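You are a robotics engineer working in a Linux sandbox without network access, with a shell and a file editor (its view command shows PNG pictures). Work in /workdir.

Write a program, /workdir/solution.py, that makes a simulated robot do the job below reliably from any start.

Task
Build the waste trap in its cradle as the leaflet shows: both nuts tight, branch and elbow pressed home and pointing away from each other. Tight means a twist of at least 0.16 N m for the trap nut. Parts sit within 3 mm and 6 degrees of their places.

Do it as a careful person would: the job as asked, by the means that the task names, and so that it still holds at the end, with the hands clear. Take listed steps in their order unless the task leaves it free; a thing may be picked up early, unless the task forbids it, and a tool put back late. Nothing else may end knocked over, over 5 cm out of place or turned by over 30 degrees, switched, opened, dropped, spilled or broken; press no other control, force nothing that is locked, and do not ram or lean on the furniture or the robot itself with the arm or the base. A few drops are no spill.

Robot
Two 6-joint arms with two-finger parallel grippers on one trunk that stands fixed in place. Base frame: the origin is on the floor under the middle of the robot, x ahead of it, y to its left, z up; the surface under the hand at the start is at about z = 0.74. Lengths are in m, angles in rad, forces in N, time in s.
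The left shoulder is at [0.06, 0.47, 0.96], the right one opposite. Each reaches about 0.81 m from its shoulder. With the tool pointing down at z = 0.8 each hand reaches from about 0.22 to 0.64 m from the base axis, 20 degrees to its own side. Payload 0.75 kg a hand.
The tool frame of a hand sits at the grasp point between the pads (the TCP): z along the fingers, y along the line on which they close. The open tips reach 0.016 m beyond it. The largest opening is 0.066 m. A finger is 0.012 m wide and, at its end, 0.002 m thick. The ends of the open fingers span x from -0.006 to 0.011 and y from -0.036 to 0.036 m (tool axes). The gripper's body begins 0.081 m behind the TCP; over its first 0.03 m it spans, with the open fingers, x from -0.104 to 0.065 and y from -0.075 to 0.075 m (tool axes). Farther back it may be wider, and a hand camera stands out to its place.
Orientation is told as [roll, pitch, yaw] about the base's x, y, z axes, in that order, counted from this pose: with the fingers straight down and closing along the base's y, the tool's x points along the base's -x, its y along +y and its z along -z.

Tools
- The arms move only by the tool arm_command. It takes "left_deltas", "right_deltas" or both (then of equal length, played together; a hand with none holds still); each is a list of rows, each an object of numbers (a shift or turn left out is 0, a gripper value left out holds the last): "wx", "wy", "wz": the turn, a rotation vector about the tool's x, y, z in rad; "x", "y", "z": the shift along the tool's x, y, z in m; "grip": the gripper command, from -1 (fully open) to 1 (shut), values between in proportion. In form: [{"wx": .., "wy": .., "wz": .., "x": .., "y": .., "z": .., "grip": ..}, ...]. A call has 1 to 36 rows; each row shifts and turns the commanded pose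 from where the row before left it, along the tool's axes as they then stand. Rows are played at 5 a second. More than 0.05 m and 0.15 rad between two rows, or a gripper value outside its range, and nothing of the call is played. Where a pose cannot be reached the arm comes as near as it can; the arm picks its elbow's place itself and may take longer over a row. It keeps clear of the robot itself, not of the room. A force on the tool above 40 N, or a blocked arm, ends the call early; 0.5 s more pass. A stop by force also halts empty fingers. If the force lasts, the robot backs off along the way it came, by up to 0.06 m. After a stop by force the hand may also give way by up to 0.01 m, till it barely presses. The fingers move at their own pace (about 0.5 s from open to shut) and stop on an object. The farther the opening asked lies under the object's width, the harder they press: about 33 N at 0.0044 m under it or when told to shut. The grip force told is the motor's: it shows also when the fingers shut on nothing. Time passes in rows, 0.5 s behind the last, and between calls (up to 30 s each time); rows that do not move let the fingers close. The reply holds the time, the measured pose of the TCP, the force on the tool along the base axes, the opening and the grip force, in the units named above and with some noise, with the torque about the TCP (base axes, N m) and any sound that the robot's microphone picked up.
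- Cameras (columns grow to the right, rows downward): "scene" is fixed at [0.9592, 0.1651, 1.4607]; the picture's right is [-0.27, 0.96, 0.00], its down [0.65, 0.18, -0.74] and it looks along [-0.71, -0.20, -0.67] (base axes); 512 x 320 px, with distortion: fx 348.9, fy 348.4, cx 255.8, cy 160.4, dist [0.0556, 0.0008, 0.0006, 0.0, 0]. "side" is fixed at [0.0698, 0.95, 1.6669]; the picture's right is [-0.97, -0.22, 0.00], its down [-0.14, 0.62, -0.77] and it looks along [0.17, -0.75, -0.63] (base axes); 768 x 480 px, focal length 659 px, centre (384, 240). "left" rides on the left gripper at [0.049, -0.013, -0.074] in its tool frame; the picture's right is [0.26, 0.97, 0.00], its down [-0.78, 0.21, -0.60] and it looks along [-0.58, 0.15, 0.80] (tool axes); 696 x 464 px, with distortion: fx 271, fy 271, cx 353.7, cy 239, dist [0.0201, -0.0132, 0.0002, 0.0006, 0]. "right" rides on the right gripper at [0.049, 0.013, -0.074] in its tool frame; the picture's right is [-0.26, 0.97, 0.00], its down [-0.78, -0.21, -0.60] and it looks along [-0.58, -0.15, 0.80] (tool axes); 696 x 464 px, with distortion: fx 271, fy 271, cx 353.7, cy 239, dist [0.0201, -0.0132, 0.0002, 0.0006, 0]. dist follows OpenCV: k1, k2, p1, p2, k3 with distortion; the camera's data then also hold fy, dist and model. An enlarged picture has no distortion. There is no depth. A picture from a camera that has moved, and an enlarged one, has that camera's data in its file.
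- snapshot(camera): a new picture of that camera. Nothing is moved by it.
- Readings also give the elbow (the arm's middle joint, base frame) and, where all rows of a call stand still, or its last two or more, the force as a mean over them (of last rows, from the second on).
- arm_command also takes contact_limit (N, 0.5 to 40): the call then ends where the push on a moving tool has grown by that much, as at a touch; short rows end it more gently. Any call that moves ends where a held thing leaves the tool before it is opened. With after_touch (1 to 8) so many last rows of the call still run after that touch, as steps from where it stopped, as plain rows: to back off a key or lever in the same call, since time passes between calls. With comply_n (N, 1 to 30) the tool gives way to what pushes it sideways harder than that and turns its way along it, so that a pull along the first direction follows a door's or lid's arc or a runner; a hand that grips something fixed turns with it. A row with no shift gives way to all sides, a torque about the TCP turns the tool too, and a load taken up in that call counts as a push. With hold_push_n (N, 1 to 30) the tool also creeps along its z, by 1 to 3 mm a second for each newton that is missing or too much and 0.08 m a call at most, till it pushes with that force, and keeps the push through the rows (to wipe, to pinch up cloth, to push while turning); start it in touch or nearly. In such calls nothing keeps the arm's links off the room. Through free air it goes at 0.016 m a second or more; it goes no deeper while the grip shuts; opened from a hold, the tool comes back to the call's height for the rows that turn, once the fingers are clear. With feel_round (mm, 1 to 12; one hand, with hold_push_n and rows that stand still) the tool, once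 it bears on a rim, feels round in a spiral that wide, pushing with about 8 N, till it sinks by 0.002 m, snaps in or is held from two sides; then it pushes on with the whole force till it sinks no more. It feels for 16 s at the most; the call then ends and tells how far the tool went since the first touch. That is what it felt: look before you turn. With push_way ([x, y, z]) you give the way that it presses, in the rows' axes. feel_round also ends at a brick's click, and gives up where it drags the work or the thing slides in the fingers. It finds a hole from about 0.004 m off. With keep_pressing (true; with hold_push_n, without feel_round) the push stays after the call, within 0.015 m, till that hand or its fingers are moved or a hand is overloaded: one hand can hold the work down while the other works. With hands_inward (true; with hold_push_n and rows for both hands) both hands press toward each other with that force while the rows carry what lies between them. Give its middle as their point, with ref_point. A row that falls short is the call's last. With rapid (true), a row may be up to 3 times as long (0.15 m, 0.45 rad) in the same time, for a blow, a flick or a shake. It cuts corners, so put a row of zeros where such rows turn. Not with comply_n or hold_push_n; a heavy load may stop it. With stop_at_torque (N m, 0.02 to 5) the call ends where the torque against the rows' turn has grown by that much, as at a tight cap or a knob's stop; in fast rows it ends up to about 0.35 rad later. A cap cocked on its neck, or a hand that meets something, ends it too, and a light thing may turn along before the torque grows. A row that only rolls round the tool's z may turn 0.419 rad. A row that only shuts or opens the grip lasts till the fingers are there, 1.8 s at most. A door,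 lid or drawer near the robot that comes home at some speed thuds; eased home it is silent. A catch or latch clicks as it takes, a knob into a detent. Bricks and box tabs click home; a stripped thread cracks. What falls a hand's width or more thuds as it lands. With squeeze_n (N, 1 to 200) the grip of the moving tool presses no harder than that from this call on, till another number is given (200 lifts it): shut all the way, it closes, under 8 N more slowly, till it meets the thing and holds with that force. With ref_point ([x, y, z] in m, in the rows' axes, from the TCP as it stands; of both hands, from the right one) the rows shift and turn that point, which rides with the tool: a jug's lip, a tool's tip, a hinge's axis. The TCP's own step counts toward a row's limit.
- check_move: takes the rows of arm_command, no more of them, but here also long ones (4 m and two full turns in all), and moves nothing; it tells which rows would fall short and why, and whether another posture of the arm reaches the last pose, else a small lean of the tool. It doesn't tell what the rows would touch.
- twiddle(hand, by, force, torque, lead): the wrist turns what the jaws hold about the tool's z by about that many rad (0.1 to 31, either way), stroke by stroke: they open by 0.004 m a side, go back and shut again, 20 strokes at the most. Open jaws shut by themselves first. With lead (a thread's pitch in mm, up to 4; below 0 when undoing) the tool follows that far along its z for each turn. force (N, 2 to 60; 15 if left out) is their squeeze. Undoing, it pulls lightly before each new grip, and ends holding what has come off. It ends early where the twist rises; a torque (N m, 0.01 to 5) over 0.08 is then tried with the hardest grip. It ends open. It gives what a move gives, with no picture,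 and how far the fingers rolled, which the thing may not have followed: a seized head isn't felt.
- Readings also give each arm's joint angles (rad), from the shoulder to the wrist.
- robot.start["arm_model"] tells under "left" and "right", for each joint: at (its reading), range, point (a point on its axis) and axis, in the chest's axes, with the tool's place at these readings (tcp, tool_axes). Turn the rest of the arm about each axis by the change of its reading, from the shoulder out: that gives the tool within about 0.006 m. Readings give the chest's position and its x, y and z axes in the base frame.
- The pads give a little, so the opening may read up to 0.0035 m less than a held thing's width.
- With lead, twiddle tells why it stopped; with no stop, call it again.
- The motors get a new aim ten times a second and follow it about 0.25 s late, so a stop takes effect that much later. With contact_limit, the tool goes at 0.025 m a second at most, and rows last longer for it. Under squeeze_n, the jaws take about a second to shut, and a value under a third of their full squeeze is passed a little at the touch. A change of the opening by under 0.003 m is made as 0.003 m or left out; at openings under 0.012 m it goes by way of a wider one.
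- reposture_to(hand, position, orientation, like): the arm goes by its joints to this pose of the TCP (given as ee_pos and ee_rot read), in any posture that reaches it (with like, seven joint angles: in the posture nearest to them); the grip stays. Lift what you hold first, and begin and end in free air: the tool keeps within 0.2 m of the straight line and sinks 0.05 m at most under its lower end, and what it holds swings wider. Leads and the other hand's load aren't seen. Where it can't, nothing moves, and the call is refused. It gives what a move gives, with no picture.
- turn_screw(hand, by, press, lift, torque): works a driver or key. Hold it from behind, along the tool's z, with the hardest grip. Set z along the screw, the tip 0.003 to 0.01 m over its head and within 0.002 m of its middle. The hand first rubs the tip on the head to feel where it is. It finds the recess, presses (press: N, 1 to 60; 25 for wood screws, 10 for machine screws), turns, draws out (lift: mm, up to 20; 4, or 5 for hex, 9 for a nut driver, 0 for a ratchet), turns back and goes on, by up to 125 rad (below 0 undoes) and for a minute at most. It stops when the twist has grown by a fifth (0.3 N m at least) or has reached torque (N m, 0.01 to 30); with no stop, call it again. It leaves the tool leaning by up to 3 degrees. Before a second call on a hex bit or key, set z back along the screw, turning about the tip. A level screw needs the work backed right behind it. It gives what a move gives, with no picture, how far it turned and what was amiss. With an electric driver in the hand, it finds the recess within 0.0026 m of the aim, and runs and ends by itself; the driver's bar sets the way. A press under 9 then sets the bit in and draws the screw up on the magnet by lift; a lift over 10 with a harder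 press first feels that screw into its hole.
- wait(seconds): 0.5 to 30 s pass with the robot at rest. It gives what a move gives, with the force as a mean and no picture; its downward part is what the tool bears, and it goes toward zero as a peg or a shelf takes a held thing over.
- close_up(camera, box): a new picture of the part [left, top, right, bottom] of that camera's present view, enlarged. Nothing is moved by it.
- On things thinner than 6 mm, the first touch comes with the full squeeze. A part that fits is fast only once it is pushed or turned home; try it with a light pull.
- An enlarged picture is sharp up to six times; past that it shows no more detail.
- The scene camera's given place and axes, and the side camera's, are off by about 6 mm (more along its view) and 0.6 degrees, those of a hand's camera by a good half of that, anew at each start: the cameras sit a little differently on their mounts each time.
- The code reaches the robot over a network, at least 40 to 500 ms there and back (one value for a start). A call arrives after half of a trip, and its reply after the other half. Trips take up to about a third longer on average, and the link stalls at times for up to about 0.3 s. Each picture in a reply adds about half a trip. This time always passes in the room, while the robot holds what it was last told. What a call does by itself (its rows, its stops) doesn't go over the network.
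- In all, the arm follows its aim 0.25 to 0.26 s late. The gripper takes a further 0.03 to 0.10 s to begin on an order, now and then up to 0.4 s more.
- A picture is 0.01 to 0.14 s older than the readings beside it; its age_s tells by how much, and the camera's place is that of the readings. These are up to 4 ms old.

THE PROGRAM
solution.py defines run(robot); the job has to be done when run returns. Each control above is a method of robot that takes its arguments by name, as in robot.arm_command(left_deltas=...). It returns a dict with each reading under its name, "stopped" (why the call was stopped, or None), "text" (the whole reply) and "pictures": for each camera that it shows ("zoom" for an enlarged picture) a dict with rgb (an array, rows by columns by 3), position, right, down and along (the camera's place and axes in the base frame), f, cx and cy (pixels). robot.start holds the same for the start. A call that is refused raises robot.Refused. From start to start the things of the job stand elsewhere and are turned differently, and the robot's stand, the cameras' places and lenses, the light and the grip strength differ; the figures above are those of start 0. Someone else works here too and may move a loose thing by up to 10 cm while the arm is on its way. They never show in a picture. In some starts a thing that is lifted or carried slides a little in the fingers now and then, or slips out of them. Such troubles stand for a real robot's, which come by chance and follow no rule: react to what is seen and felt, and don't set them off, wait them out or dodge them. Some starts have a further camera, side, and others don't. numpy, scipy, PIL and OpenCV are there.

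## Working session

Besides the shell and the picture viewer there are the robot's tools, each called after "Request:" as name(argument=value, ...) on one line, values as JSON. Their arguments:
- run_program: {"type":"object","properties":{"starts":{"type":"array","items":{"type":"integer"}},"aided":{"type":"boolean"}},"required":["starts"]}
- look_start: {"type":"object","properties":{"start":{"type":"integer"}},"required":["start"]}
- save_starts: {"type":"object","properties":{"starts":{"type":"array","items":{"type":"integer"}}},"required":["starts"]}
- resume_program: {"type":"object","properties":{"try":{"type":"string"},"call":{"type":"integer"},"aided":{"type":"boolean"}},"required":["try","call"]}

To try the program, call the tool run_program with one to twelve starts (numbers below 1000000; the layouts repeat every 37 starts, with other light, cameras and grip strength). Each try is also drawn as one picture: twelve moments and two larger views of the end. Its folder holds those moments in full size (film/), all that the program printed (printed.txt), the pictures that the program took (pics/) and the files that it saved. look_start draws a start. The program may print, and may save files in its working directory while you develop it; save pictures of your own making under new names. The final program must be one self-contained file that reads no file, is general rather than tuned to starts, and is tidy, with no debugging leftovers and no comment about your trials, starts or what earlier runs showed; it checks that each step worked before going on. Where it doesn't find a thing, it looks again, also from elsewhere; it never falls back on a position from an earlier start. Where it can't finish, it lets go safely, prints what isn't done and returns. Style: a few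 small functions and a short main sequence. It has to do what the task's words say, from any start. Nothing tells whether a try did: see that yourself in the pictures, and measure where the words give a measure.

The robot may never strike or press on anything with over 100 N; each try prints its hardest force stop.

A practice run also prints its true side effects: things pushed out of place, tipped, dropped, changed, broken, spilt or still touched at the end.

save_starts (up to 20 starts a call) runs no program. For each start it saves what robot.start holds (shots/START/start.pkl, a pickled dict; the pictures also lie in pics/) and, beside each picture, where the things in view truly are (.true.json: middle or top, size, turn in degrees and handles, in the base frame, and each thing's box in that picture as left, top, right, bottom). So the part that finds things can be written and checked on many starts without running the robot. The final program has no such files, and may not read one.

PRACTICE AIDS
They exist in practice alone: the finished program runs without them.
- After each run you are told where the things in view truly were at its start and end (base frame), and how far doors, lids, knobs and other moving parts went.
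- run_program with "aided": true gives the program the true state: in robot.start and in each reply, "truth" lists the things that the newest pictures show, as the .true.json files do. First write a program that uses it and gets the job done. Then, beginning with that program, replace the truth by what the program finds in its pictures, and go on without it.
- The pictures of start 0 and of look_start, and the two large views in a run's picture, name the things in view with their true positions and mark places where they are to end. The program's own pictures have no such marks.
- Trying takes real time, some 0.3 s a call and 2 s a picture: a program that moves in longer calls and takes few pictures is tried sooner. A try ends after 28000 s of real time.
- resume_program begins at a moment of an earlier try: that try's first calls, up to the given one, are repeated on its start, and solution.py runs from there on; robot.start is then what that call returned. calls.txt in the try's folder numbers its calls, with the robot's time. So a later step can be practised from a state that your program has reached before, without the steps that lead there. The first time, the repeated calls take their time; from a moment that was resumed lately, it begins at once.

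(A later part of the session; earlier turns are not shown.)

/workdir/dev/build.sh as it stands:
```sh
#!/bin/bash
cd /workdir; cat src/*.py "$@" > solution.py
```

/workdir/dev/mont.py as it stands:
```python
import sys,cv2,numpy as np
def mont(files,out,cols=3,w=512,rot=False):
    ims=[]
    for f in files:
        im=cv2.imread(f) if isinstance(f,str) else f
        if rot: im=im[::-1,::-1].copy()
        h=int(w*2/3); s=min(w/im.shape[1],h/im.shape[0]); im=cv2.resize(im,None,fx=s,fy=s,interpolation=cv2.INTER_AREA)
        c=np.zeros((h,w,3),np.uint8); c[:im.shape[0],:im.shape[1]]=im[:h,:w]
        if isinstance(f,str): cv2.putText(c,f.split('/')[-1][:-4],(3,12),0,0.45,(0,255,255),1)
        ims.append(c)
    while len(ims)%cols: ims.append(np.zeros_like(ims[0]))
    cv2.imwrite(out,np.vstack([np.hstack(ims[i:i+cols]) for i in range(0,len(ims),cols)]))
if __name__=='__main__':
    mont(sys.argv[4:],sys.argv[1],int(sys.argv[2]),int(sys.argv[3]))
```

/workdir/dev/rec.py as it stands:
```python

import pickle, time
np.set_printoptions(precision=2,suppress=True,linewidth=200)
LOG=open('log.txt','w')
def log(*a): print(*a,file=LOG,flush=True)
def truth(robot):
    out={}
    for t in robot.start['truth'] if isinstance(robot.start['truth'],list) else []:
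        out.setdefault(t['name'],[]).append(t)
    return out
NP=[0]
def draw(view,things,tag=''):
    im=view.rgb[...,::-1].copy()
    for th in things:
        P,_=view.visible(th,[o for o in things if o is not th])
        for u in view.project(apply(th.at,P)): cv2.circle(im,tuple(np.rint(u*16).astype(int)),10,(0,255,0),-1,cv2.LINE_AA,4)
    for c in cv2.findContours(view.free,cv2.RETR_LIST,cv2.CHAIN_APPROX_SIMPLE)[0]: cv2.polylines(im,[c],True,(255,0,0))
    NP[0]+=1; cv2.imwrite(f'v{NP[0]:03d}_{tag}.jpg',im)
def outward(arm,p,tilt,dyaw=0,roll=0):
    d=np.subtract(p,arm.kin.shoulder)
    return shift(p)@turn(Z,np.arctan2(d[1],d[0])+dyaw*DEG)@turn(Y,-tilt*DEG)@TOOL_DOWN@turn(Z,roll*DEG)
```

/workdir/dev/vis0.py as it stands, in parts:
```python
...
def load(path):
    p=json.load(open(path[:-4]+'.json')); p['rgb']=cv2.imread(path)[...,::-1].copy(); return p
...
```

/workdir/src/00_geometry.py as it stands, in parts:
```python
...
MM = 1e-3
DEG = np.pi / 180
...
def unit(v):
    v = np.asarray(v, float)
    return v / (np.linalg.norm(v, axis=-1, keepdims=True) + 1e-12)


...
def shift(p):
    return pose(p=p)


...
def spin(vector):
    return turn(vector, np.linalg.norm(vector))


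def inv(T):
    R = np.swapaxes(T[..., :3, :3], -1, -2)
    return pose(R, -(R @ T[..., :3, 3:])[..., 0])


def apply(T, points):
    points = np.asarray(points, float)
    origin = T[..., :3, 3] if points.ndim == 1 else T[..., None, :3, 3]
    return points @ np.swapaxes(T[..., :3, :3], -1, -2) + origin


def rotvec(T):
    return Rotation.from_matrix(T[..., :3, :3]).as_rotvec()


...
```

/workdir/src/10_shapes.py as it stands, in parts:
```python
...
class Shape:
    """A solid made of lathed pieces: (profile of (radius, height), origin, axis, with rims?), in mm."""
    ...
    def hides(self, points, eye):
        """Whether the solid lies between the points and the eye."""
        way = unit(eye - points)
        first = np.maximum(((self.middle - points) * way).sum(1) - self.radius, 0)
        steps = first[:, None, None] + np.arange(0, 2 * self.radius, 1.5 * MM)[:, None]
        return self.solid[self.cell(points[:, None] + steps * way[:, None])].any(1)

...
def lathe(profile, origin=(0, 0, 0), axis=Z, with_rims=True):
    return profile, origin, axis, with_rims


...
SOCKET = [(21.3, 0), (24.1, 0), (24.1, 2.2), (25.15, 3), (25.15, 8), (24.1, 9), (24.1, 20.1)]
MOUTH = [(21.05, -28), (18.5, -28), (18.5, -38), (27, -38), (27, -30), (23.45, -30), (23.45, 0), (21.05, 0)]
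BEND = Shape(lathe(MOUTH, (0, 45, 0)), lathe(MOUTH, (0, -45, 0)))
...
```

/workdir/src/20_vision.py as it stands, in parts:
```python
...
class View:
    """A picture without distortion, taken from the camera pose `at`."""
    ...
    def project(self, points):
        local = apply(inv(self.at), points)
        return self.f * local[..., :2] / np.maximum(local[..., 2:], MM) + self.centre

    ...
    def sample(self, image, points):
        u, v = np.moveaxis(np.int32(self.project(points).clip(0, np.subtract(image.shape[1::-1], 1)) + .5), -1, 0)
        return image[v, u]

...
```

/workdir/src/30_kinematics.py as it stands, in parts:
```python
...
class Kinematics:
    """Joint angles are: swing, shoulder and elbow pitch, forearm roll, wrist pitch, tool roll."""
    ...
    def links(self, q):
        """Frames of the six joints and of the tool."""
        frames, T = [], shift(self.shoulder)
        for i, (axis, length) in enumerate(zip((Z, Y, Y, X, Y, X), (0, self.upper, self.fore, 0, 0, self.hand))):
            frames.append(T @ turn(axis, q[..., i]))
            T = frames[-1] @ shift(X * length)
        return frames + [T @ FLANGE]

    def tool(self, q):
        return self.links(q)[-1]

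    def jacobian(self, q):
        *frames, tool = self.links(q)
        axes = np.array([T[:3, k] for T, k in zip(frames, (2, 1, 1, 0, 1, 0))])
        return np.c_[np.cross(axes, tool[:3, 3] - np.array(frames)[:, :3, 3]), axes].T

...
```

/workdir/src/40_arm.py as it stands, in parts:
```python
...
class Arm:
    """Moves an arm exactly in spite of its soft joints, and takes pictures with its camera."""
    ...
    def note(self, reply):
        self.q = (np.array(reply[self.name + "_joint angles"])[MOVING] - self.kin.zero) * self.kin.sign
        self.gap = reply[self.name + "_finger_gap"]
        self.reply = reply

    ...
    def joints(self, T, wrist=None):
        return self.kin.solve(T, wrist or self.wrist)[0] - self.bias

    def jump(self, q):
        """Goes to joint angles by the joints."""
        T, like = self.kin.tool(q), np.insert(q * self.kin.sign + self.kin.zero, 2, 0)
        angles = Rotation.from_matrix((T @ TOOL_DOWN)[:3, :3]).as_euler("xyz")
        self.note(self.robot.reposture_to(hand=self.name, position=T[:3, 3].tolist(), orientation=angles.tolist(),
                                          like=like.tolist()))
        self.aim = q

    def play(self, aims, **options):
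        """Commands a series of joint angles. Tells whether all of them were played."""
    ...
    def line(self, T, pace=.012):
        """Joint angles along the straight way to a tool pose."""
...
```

```bash
cd /workdir; head -30 runs/013_start0/log.txt; grep fit runs/013_start1/log.txt; python3 - <<'E'
import pickle
exec(''.join(open(f'/workdir/src/{f}').read() for f in('00_geometry.py','30_kinematics.py')))
np.set_printoptions(precision=2,suppress=True,linewidth=200)
for st in (0,1,4):
    s=pickle.load(open(f'shots/{st}/start.pkl','rb')); B,data=pickle.load(open(f'runs/013_start{st}/log.pkl','rb'))
    for name in('left','right'):
        kin=Kinematics(s['arm_model'][name],s['chest position'])
        F=[d for d in data if d[0]=='f' and d[1]==name]
        tau=np.array([kin.jacobian(d[2]).T@np.r_[d[4],d[5]] for d in F]); lead=np.array([d[3]-d[2] for d in F])
        out=[]
        for j in range(6):
            a=np.polyfit(lead[:,j],tau[:,j],1); out.append((round(a[0],1),round(a[1],2),round(np.std(tau[:,j]-np.polyval(a,lead[:,j])),2)))
        print(st,name,[tuple(map(float,o)) for o in out])
E
```

```text
left 1 0 e [-3.99 14.61  2.52  1.52  2.09  1.94] lead [  0.99 -36.61   0.48  -5.52  -6.09   4.06] mm 8.5
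left 1 1 e [ -1.99  -1.39   2.52  10.52   0.09 -19.06] lead [  4.99 -35.22 -12.52 -16.03  -6.19  13.06] mm 0.7
left 1 2 e [  3.01  12.61  -2.48 -13.48  -0.91   4.94] lead [  1.97  -2.61 -11.63  -2.55  -5.19  -0.87] mm 5.2
left 1 3 e [ 3.01  2.61 -2.48 -6.48 -0.91 24.94] lead [ -2.03 -37.82   2.97  10.48  -5.19 -11.87] mm 1.2
left 1 4 e [ 2.01  0.61 -0.48 -5.48  0.09 10.94] lead [ -5.64 -38.43   5.05  15.97  -6.19 -22.81] mm 0.6
  fit 0.6126378963809544 [ 0.55 -2.55 -7.59] [ 1.98 -1.58 -1.59]
left 2 0 e [ -2.61  -0.16   0.36  18.76   6.4  -21.82] lead [  4.58 -38.27 -11.99  -2.79  -2.4   -0.99] mm 2.3
left 2 1 e [ 3.39 -5.16  0.36 -0.24 -2.6  -6.82] lead [  2.79 -33.27 -11.99  -2.31  -3.59   5.94] mm 2.9
left 2 2 e [-3.61 -5.16 -0.64 -0.24 -2.6   2.18] lead [ -2.03   2.55 -10.99  -2.31   0.2    3.76] mm 3.4
left 2 3 e [-2.61  1.84 -0.64 -0.24 -0.6   0.18] lead [  5.39   2.31 -10.99  -2.31   2.4   -1.17] mm 1.4
left 2 4 e [-0.61 -3.16 -0.64  1.76  6.4  -0.82] lead [  6.   -35.12 -10.99  -4.31  -4.6   -0.17] mm 1.7
  fit 0.588757663450156 [ 11.88   7.37 -14.07] [ 0.67 -2.35 -0.89]
left 3 0 e [ 0.43  9.65 -6.1  -2.96  9.89  7.48] lead [-2.46 -7.35 -5.89  0.17 -7.49 -8.65] mm 3.4
left 3 1 e [-1.57  8.65  2.9   0.04  7.89 -6.52] lead [ -0.46 -43.77   2.15   0.13 -11.48  -2.13] mm 6.2
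left 3 2 e [ 2.43 -0.35  2.9   2.04 -4.11  2.48] lead [  3.57 -43.43  -8.78  -1.87  -7.37   1.29] mm 1.6
left 3 3 e [ 2.43 -2.35  2.9  -4.96 -4.11  2.48] lead [ -4.89 -41.43 -13.28   2.65  -3.38  -4.61] mm 0.4
left 3 4 e [-2.57 -2.35 -3.1   0.04 -1.11 -2.52] lead [ -3.92  -5.   -11.78   0.09  -0.67  -3.68] mm 2.9
  fit 0.5718635443104773 [10.03  6.66 -9.94] [ 0.22 -2.81 -1.06]
left 4 0 e [  2.8   10.22 -13.55   3.57   7.76   3.48] lead [  0.77 -53.64   1.78  -0.92  -7.76  -7.17] mm 2.9
left 4 1 e [ 2.8  -1.78  0.45 -3.43 -2.24 -0.52] lead [ -6.72 -51.86   1.7    2.51  -5.13  -6.65] mm 1.3
left 4 2 e [-3.2   2.22  5.45 -3.43 -2.24 -5.52] lead [-5.11 -5.62 -3.3   3.52  1.57 -1.65] mm 3.9
left 4 3 e [ 0.8   2.22  5.45  3.57  2.76 -2.52] lead [ -0.02 -54.08  -3.67   1.55   0.41   3.8 ] mm 3.5
left 4 4 e [ 0.8  -4.78  3.45  3.57 -6.24  3.48] lead [ -0.02 -50.9   -8.72  -1.06   1.12   0.32] mm 2.1
  fit 0.5496416815396749 [  6.93   8.2  -12.84] [ 1.53 -1.75  0.41]
left 5 0 e [-1.34 -2.57  2.63  0.08  4.16 -1.2 ] lead [ -3.78 -48.33  -0.92  -2.74  -3.75   1.52] mm 1.7
left 5 1 e [-1.34 -2.57  2.63 -1.92  4.16  0.8 ] lead [  1.31  -3.05 -11.35  -0.74  -3.05   0.72] mm 1.9
left 5 2 e [ 2.66  3.43 -1.37  1.08  0.16  0.8 ] lead [  0.25  -4.89 -11.58   0.47  -4.81   0.72] mm 1.8
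left 5 3 e [ 0.66 -3.57  0.63 -1.92 -2.84  0.8 ] lead [ -4.44 -44.76  -1.55  -0.81  -1.81   0.72] mm 1.4
left 5 4 e [-3.34  1.43  0.63  5.08 -2.84  2.8 ] lead [-0.44 -6.32 -1.55 -4.6  -0.92 -1.28] mm 1.1
  fit 0.6006076049053622 [ 8.77 13.64 -8.5 ] [ 2.12 -2.05  0.3 ]
  fit 0.5505081657732781 [ 2.19  6.11 -1.65] [ 0.14  0.5  -2.26]
  fit 0.6081156650724883 [-6.66  6.98 -3.55] [-0.7   0.44 -2.25]
  fit 0.5819317671349905 [-6.77  6.45  2.92] [ 0.93  2.07 -0.47]
  fit 0.4749462576589149 [-7.19  5.3   8.75] [ 0.84  1.85 -0.29]
  fit 0.5910416634717444 [-9.43 -2.12  1.36] [-2.15  0.47 -3.19]
  fit 0.5815177256125043 [-4.41  5.35 -2.78] [-0.79  0.2  -2.41]
  fit 0.564739068373343 [-9.81  3.45  3.75] [-1.16  2.73 -1.94]
  fit 0.504547634942487 [-0.99  4.83  9.4 ] [-0.8  -0.81 -1.13]
  fit 0.5327878010047268 [-1.98  2.15  0.39] [-2.2   1.36 -3.45]
  fit 0.6379007698656609 [-1.33  5.86  4.15] [ 1.22  1.12 -1.6 ]
  fit 0.5345049847064616 [-5.71  2.18  1.07] [-0.91  1.   -2.42]
  fit 0.5166398168457335 [-6.92  5.56  8.54] [-0.07 -0.21 -1.42]
  fit 0.7373980157324972 [-2.06  1.96  4.2 ] [ 0.56  0.67 -2.06]
  fit 0.5482373095692608 [-3.52  3.71  5.18] [-1.84  0.65 -1.9 ]
  fit 0.5726240849471598 [1.41 7.28 1.15] [ 0.42 -2.83  0.52]
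  fit 0.628172268562847 [ 5.21  0.48 -2.76] [-1.23 -2.14  0.62]
  fit 0.6258665092472654 [0.17 7.   0.8 ] [ 1.72 -3.68  2.86]
  fit 0.731173121740043 [-3.96 11.26  3.74] [-0.43 -2.16  2.21]
  fit 0.6648425810713228 [ 3.21 -1.08 -5.  ] [-1.55 -2.13  0.57]
  fit 0.5518945735883521 [-3.96  3.88 -0.66] [ 0.23 -2.27  1.31]
  fit 0.6262514565490714 [-2.09  7.51 -0.66] [ 0.7  -2.66  2.63]
  fit 0.6626724398994381 [ 5.21  3.8  -1.21] [-1.27 -2.38  0.69]
  fit 0.58262317076902 [ 1.26  2.47 -3.72] [ 1.4  -2.95  1.34]
  fit 0.624105114734645 [ 4.9  -0.48 -3.1 ] [-1.27 -2.13  0.38]
  fit 0.7287237760005668 [4.79 5.19 3.14] [-0.6  -2.57  0.75]
  fit 0.6763086178277452 [ 3.47  1.16 -2.23] [-1.08 -2.2   0.54]
  fit 0.6846605750964005 [ 4.09  3.15 -0.87] [-1.18 -2.38  0.81]
  fit 0.6282602817646645 [ 6.52  3.08 -2.87] [-1.45 -2.48  0.16]
0 left [(-58.0, -0.12, 0.5), (-41.8, -0.24, 1.54), (-303.3, -1.78, 2.07), (-2.2, -0.01, 0.18), (218.1, 0.29, 1.95), (0.2, 0.0, 0.04)]
0 right [(-51.1, 0.07, 0.5), (-30.3, -0.02, 1.57), (-318.6, -2.44, 2.21), (1.6, 0.02, 0.17), (36.1, -0.44, 2.21), (-1.1, 0.01, 0.04)]
1 left [(-53.2, -0.0, 0.54), (-28.1, 0.44, 2.0), (-477.2, -2.82, 2.44), (8.0, 0.05, 0.19), (44.7, -0.07, 2.77), (-1.8, -0.0, 0.04)]
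1 right [(-28.6, -0.01, 0.37), (-30.5, -0.03, 1.92), (-326.9, -2.65, 2.53), (-2.0, -0.02, 0.17), (146.7, -0.52, 2.35), (-2.8, -0.0, 0.04)]
4 left [(-51.2, -0.03, 0.45), (-33.4, -0.09, 1.63), (-221.5, -1.91, 2.7), (-3.2, 0.03, 0.18), (53.8, -0.51, 2.42), (-2.0, 0.0, 0.03)]
4 right [(-81.5, 0.01, 0.63), (-21.1, 0.38, 1.97), (-274.8, -2.21, 2.56), (-7.4, 0.04, 0.18), (207.3, -0.32, 2.49), (-3.9, -0.0, 0.04)]
```

```bash
cd /workdir && cat > dev/x2.py <<'E'
def run(robot):
    arm=Arm(robot,'left'); data=[]
    Tt=outward(arm,[.42,.05,.93],15); q0=arm.joints(Tt); arm.jump(q0)
    def rec(tag): data.append((tag,arm.reply['t'],arm.aim-q0,arm.q-q0,arm.reply['left_contact_force'],arm.reply['left_moment']))
    for j,amp,n in((0,12,12),(1,70,20),(2,24,12),(3,16,8),(4,16,8),(5,20,8)):
        d=np.zeros(6); d[j]=amp*1e-3/n
        for s,m in((-1,n),(1,int(n*(1.2 if j==1 else 2))),(-1,n//2 if j==1 else n)):
            for k in range(m):
                arm.play([arm.aim+s*d]); rec(j)
            for k in range(3):
                arm.note(robot.wait(seconds=1)); rec(j)
    pickle.dump(data,open('log.pkl','wb'))
E
dev/build.sh dev/rec.py dev/x2.py
```

```text
(no output)
```

Request:
run_program(starts=[0])

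```text
start 0: the program ran to its end; ended at 272 s after 301 calls; force stops 0; side effects: none; picture: runs/014_start0/film.png
truly, at the start (base frame, m): long pipe middle [0.421, 0.192, 0.81], turned -56.0 degrees; sealing washer middle [0.29, 0.15, 0.771], turned -90.0 degrees; short pipe middle [0.231, -0.214, 0.794], turned 109.0 degrees; sealing washer middle [0.29, -0.15, 0.771], turned -90.0 degrees; trap nut middle [0.261, 0.258, 0.769], turned 30.0 degrees; appliance branch middle [0.224, 0.03, 0.777], turned 43.0 degrees; trap nut middle [0.488, -0.234, 0.769], turned -174.0 degrees; outlet elbow middle [0.327, -0.232, 0.782], turned 158.0 degrees; trap bend middle [0.4, 0.0, 0.811], turned -90.0 degrees; waste trap board middle [0.36, 0.0, 0.782], turned -90.0 degrees; leaflet middle [0.686, -0.085, 0.873], turned -96.0 degrees
truly, at the end (base frame, m): long pipe middle [0.421, 0.192, 0.81], turned -56.0 degrees; sealing washer middle [0.29, 0.15, 0.771], turned -90.0 degrees; short pipe middle [0.231, -0.214, 0.794], turned 109.0 degrees; sealing washer middle [0.29, -0.15, 0.771], turned -90.0 degrees; trap nut middle [0.261, 0.258, 0.769], turned 30.0 degrees; appliance branch middle [0.224, 0.03, 0.777], turned 43.0 degrees; trap nut middle [0.488, -0.234, 0.769], turned -174.0 degrees; outlet elbow middle [0.327, -0.232, 0.782], turned 158.0 degrees; trap bend middle [0.4, 0.0, 0.811], turned -90.0 degrees; waste trap board middle [0.36, 0.0, 0.782], turned -90.0 degrees; leaflet middle [0.686, -0.085, 0.873], turned -96.0 degrees
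```

```bash
cd /workdir && cat > dev/plot.py <<'E'
import numpy as np, cv2
COL=[(0,0,220),(0,150,0),(220,0,0),(0,160,220),(200,0,200),(160,160,0),(0,0,0)]
def plot(series,x=None,w=1300,h=150,title=''):
    im=np.full((h,w,3),255,np.uint8); lo=min(np.nanmin(s) for s in series); hi=max(np.nanmax(s) for s in series)+1e-9
    Y=lambda v:(h-6-(v-lo)/(hi-lo)*(h-12))
    if lo<0<hi: cv2.line(im,(0,int(Y(0))),(w,int(Y(0))),(200,200,200))
    for s,c in zip(series,COL):
        xx=np.arange(len(s)) if x is None else np.asarray(x,float); xx=50+(xx-xx.min())/(np.ptp(xx)+1e-9)*(w-55)
        cv2.polylines(im,[np.int32(np.c_[xx,Y(np.asarray(s))]*16)],False,c,1,cv2.LINE_AA,4)
    cv2.putText(im,'%.3g'%hi,(0,12),0,.4,(0,0,0));cv2.putText(im,'%.3g'%lo,(0,h-4),0,.4,(0,0,0));cv2.putText(im,title,(0,h//2),0,.4,(0,0,0)); im[-1]=0
    return im
E
python3 - <<'E'
import pickle,sys; sys.path.insert(0,'dev')
from plot import *
d=pickle.load(open('runs/014_start0/log.pkl','rb'))
a=np.array([x[2] for x in d])*1e3;q=np.array([x[3] for x in d])*1e3;F=np.array([x[4] for x in d]);M=np.array([x[5] for x in d])
cv2.imwrite('pics/a.png',np.vstack([plot([a[:,j],q[:,j]],title=f'J{j+1}',h=120) for j in range(6)]+[plot(list(F.T),title='F',h=120),plot(list(M.T),title='M',h=100)]))
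E
```

```text
(no output)
```

View /workdir/pics/a.png

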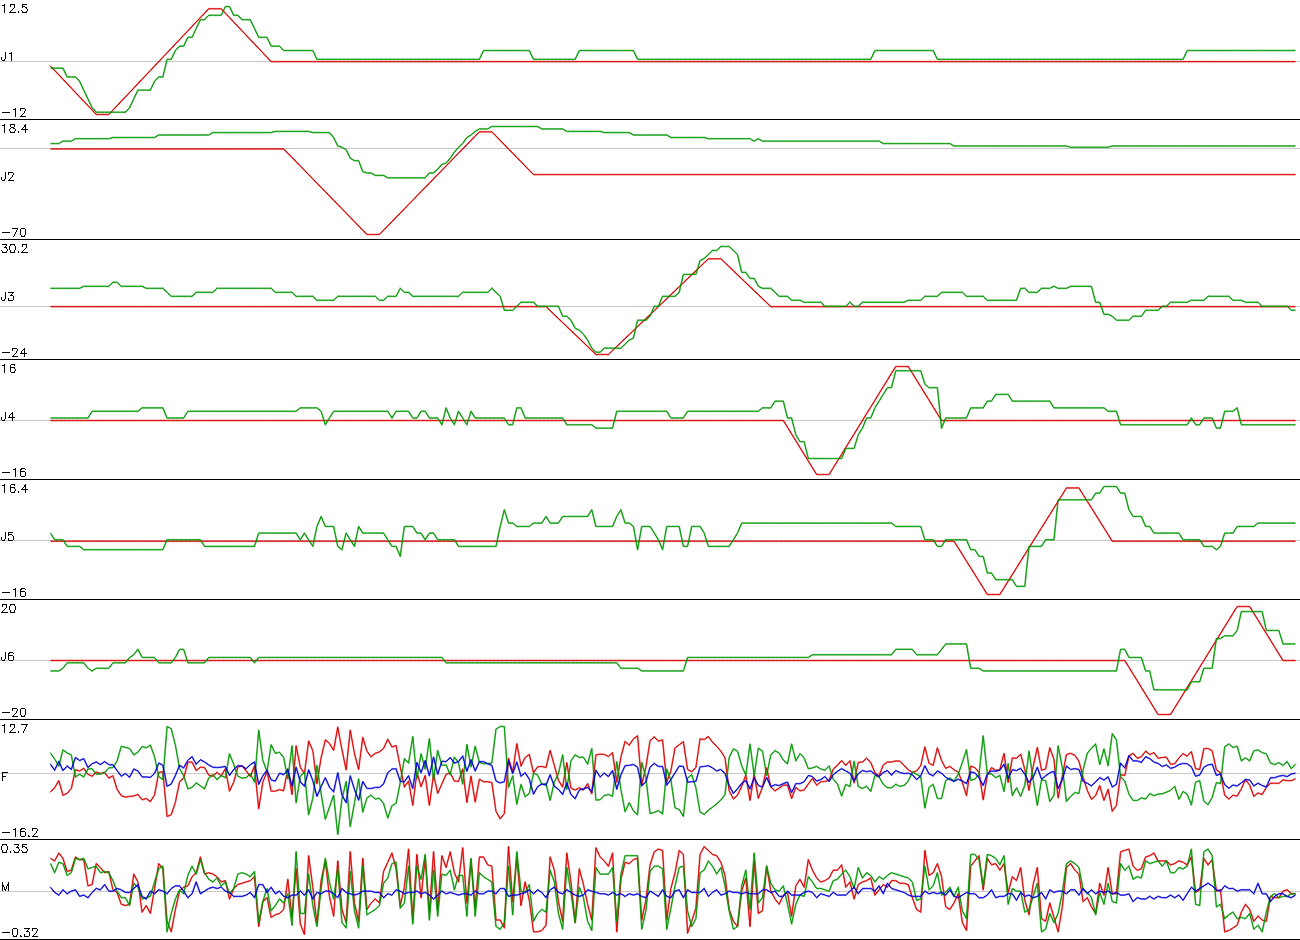

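```bash
cd /workdir
cat > dev/an4.py <<'E'
import pickle
exec(''.join(open(f'/workdir/src/{f}').read() for f in('00_geometry.py','30_kinematics.py')))
np.set_printoptions(precision=1,suppress=True,linewidth=200)
for st in (0,1,4):
    s=pickle.load(open(f'shots/{st}/start.pkl','rb')); B,data=pickle.load(open(f'runs/013_start{st}/log.pkl','rb'))
    for name in('left','right'):
        kin=Kinematics(s['arm_model'][name],s['chest position'])
        V=[d for d in data if d[0]=='v' and d[1]==name]; q=np.array([d[2] for d in V]); M=np.array([d[4] for d in V]); mount=V[0][6]
        fr=kin.links(q); 
        def grav(k,ax): 
            a=fr[k][:,:3,ax]; com=apply(fr[-1],np.array([-.01,0,-.12])); return np.cross(com-fr[k][:,:3,3],-Z).__mul__(a).sum(1)
        G=np.c_[0*q[:,0],grav(1,1),grav(2,1),grav(3,0),grav(4,1),grav(5,0)]
        def res(p,mode):
            dq=p[:6]*(mode>0)+(mode>1)*p[12:18]*G/np.array([1,.5,.3,.05,.05,.01])
            T=kin.tool(q+dq*1e-3)@mount@shift(p[6:9]*MM)@spin(p[9:12]*1e-3+1e-9)@M
            return np.c_[(T[:,:3,3]-B)/MM,rotvec(T)/DEG*2]
        for mode in(0,1,2):
            r=least_squares(lambda p:np.r_[res(p,mode).ravel(),p[:6]/30,p[6:9]/3,p[9:12]/6,p[12:]/15],np.zeros(18),loss='soft_l1')
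            e=res(r.x,mode); print(st,name,mode,'rms',np.sqrt((e**2).mean(0))/[1,1,1,2,2,2],'off',r.x[:6],'mount',r.x[6:12],'g',r.x[12:] if mode>1 else '')
E
python3 dev/an4.py
```

```text
0 left 0 rms [5.6 4.1 2.9 1.6 0.9 1.1] off [0. 0. 0. 0. 0. 0.] mount [ -3.7  10.3  -6.6  12.4 -25.6 -24.9] g 
0 left 1 rms [1.  0.9 1.9 1.2 0.5 0.4] off [ 13.5   0.6 -11.5 -60.1   3.7  16.8] mount [-1.3  5.  -5.2 -0.2  1.8  2.5] g 
0 left 2 rms [0.9 0.9 1.9 1.2 0.5 0.4] off [ 14.2 -14.2  -8.5 -60.7   4.   17.1] mount [-1.5  4.7 -4.3 -0.2  1.5  2.3] g [ 0.  12.6 -1.9  5.5  1.9 -1.5]
0 right 0 rms [2.1 3.1 2.4 1.  0.4 0.8] off [0. 0. 0. 0. 0. 0.] mount [-0.7 -2.9  2.6 -1.8  3.7  6.9] g 
0 right 1 rms [0.5 0.5 0.8 0.5 0.3 0.4] off [ -9.9  -6.4  15.7  28.4 -17.4 -13.2] mount [ 0.  -3.2  2.5 -4.2 -3.9 -3.5] g 
0 right 2 rms [0.5 0.5 0.7 0.5 0.3 0.4] off [ -9.9 -13.3  18.   28.4 -18.2 -13.1] mount [ 0.1 -3.3  2.7 -4.  -4.1 -3.6] g [ 0.   6.1 -1.4  0.2  1.2 -2.2]
1 left 0 rms [2.2 2.7 3.6 1.3 0.8 0.9] off [0. 0. 0. 0. 0. 0.] mount [ -5.3  -1.2   6.2 -14.9  32.2 -16.1] g 
1 left 1 rms [1.3 0.9 2.6 1.  0.8 1. ] off [-13.4  15.2  -8.9  28.1 -18.3 -51.1] mount [-0.1  0.3  0.   3.   4.4  1.4] g 
1 left 2 rms [1.2 0.8 2.4 1.  0.8 0.9] off [-13.5   1.4 -12.8  29.  -15.9 -53.4] mount [-0.1  1.4 -2.3  3.3  3.4  0.9] g [  0.   20.8   1.6 -10.6  -9.3 -15. ]
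1 right 0 rms [4.5 3.8 2.2 1.6 1.5 1.2] off [0. 0. 0. 0. 0. 0.] mount [-3.   6.3 -0.9 28.  -3.8 14.2] g 
1 right 1 rms [0.7 0.5 1.  0.9 0.4 0.4] off [-19.9  -6.2  -0.   43.4  17.3  -6.5] mount [-0.3  2.2  1.6  3.5 -2.5 -2.1] g 
1 right 2 rms [0.7 0.5 1.  0.9 0.4 0.4] off [-19.9  -4.6   4.5  43.2  16.4  -6.6] mount [-0.3  1.9  2.   3.6 -2.3 -1.9] g [ 0.  -2.7 -4.   1.2  2.9 -0.1]
4 left 0 rms [2.1 1.5 1.4 0.7 0.8 0.7] off [0. 0. 0. 0. 0. 0.] mount [ -3.4  -1.9  -5.4 -18.  -10.   48.4] g 
4 left 1 rms [0.4 0.4 0.7 0.2 0.6 0.4] off [-10.6  -4.6   8.4  32.4  -8.6  32.9] mount [-4.5 -0.6 -5.2 -5.6 -0.9  1.1] g 
4 left 2 rms [0.6 0.3 0.6 0.2 0.5 0.4] off [-11.  -10.1   3.7  32.6  -9.1  32.6] mount [-4.4 -0.9 -4.3 -4.9 -0.9  1.1] g [-0.   3.6  4.7  0.4  3.8  7.7]
4 right 0 rms [3.6 2.2 1.5 0.7 1.3 0.4] off [0. 0. 0. 0. 0. 0.] mount [10.2  3.5 -4.9 -2.9 10.8  0.7] g 
4 right 1 rms [1.1 0.6 1.  0.7 1.1 0.3] off [  9.7  -7.2   3.5 -11.2 -17.7   5.9] mount [ 6.7  1.1 -3.1  7.3 -1.  -1.1] g 
4 right 2 rms [1.1 0.6 0.9 0.7 1.  0.3] off [  9.7 -16.7  -1.8 -11.5 -17.2   5. ] mount [ 6.8  1.  -2.3  6.8 -0.7 -1. ] g [-0.   6.8  6.6  6.1  0.1 12. ]
```

```bash
cd /workdir
python3 dev/mont.py pics/a.png 3 500 runs/013_start1/v00[1-4]_.jpg runs/013_start4/v01[78]_.jpg
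```

```text
(no output)
```

View /workdir/pics/a.png

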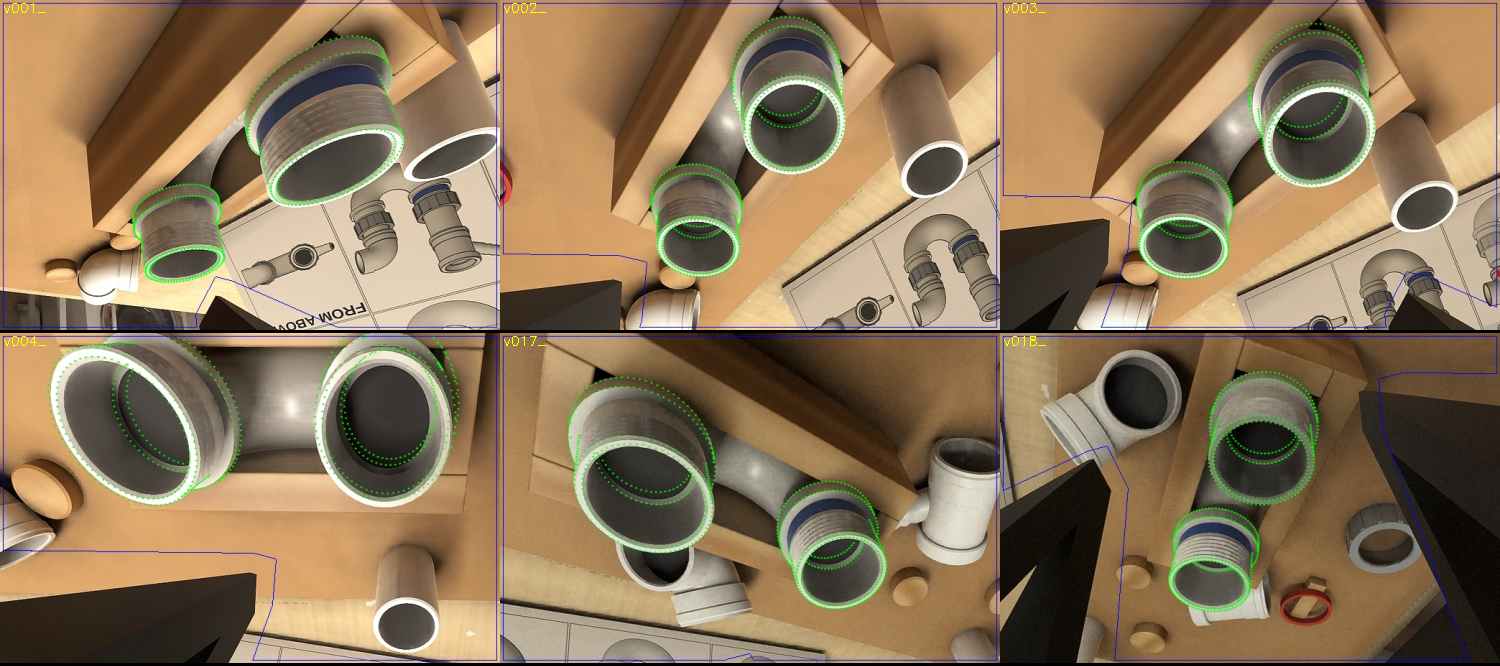

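```bash
cd /workdir && cat > dev/an5.py <<'E'
import pickle,glob
exec(''.join(open(f).read() for f in sorted(glob.glob('/workdir/src/[0-4]*.py'))))
occ=Shape(lathe([(21.6,-40),(23,-40),(23,-.6),(21.6,-.6)],(0,45,0)),lathe([(21.6,-40),(23,-40),(23,-.6),(21.6,-.6)],(0,-45,0)))
rs=np.arange(16,30,.25);hs=np.arange(-44,2,.5);acc=np.zeros((2,len(hs),len(rs)));cnt=acc+1e-3
a=np.linspace(0,2*np.pi,24,endpoint=False)
for st in (0,1,4):
    B,data=pickle.load(open(f'runs/013_start{st}/log.pkl','rb'))
    for d in [d for d in data if d[0]=='v'][::2]:
        v=View(dict(rgb=d[7],f=d[8],cx=d[9][0]+.5,cy=d[9][1]+.5),inv(d[4]))
        for k,y in enumerate((45,-45)):
            H,R,A=np.meshgrid(hs,rs,a,indexing='ij'); P=np.stack([R*np.cos(A),R*np.sin(A)+y,H],-1).reshape(-1,3)*MM; T=np.stack([-np.sin(A),np.cos(A),0*A],-1).reshape(-1,3)
            ok=np.concatenate([~occ.hides(p,v.eye) for p in np.array_split(P,20)]) if 0 else None
            w=unit(v.eye-P); t=-P[:,2]/w[:,2]; top=P+w*t[:,None]; rt=np.hypot(top[:,0],top[:,1]-y*MM); r=R.ravel()*MM
            facing=(np.cos(A).ravel()*w[:,0]+np.sin(A).ravel()*w[:,1])>0
            ok=np.where(r<.0222,rt<.0215,facing)|(P[:,2]>-.001); ok&=v.sample(v.free,P)>0
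            uv=v.project(P); n=unit(v.project(P+1e-4*T)-uv)[:,::-1]*[1,-1]; c=v.sample(v.contrast,P)
            s=np.sqrt(np.maximum(c[:,0]*(n[:,0]**2-n[:,1]**2)+c[:,1]*2*n[:,0]*n[:,1],0)); s=s*s/(s*s+.02**2)
            acc[k]+=(s*ok).reshape(H.shape).sum(2);cnt[k]+=ok.reshape(H.shape).sum(2)
ims=[]
for k in(0,1):
    im=cv2.applyColorMap(np.uint8(np.clip(acc[k]/cnt[k]*330,0,255))[::-1],cv2.COLORMAP_JET); im=cv2.resize(im,None,fx=7,fy=8,interpolation=cv2.INTER_NEAREST)
    for r in range(16,30,2): cv2.putText(im,f'|{r}',(int((r-16)*28),12),0,.4,(255,255,255))
    for h in range(-40,1,4): cv2.putText(im,f'_{h}',(0,int((1.5-h)*16+4)),0,.4,(255,255,255))
    ims.append(im)
cv2.imwrite('pics/a.png',np.hstack(ims))
E
python3 dev/an5.py
```

```text
(no output)
```

View /workdir/pics/a.png

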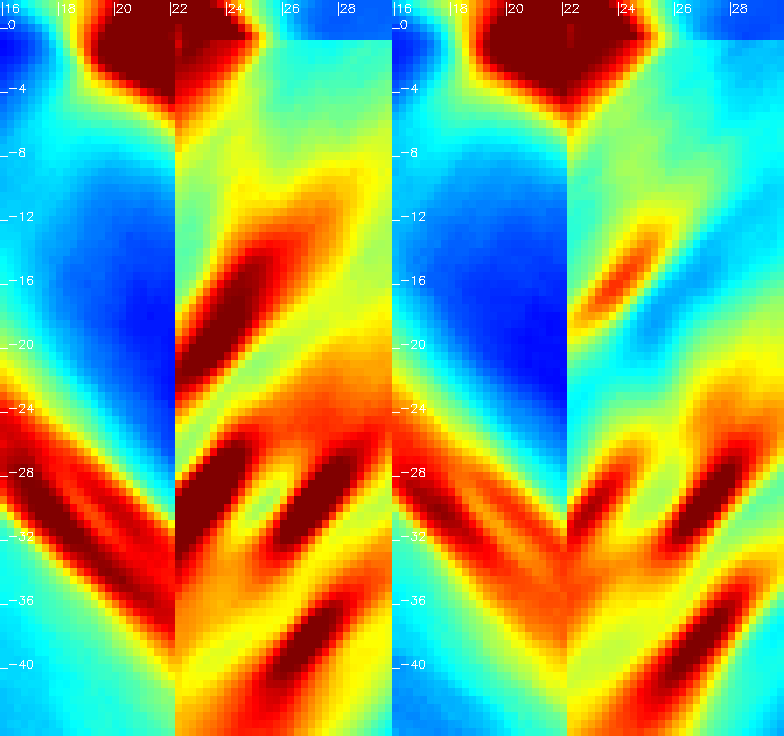

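```bash
cd /workdir && python3 - <<'E'
p='src/10_shapes.py'; s=open(p).read()
s=s.replace("MOUTH = [(21.05, -28), (18.5, -28), (18.5, -38), (27, -38), (27, -30), (23.45, -30), (23.45, 0), (21.05, 0)]",
"MOUTH = [(21.05, 0), (21.05, -30), (17.2, -30), (17.2, -36), (0, -36), (0, -38), (27, -38), (27, -30), (23.45, -30),\n         (23.45, 0)]")
open(p,'w').write(s)
import json,pickle,glob,numpy as np
L=[]
for i in range(37):
    th={}
    for c in ('scene','side','left','right'):
        try: t=json.load(open(f'shots/{i}/pics/000_{c}.true.json'))['things']
        except: continue
        for x in t: th[x['name']]=x
    if 'leaflet' in th: l=th['leaflet']; b=th['trap bend']['centre']; L.append([l['centre'][0]-b[0],l['centre'][1]-b[1],l['centre'][2],l['yaw'],*l['size']])
L=np.array(L); print(len(L),L.min(0),L.max(0)); print(l)
exec(''.join(open(f).read() for f in sorted(glob.glob('/workdir/src/[0-4]*.py'))))
ims=[]
for st,z,sel in((4,-.038,(3,17,20)),(4,-.105,(17,18,22)),(0,-.095,(2,6,20))):
    B,data=pickle.load(open(f'runs/013_start{st}/log.pkl','rb')); V=[d for d in data if d[0]=='v']; row=[]
    for k in sel:
        d=V[k]; v=View(dict(rgb=d[7],f=d[8],cx=d[9][0]+.5,cy=d[9][1]+.5),inv(d[4]))
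        sc=2000 if z>-.05 else 900
        gy,gx=np.meshgrid((np.arange(440)-220)/-sc,(np.arange(300)-150)/-sc); P=np.stack([gx,gy,0*gx+z],-1); uv=np.float32(v.project(P.reshape(-1,3)).reshape(300,440,2))
        im=cv2.remap(v.rgb[...,::-1],uv[...,0],uv[...,1],cv2.INTER_LINEAR); st_=.02 if z>-.05 else .05
        for g in np.arange(-10,11)*st_:
            cv2.line(im,(int(220-g*sc),0),(int(220-g*sc),300),(0,255,0) if g else (0,0,255)); cv2.line(im,(0,int(150-g*sc)),(440,int(150-g*sc)),(0,255,0) if g else (0,0,255))
        row.append(im)
    ims.append(np.hstack(row))
cv2.imwrite('pics/a.png',np.vstack(ims))
E
```

```text
19 [ 2.57e-01 -8.50e-02  8.73e-01 -1.00e+02  4.20e-01  1.93e-01  2.65e-01] [  0.295   0.105   0.873 -81.      0.42    0.193   0.265]
{'name': 'leaflet', 'centre': [0.657, 0.049, 0.873], 'size': [0.42, 0.193, 0.265], 'yaw': -91.0, 'tilt': 0, 'foot_top_z': [0.74, 1.005], 'box': [464, 152, 730, 436]}
```

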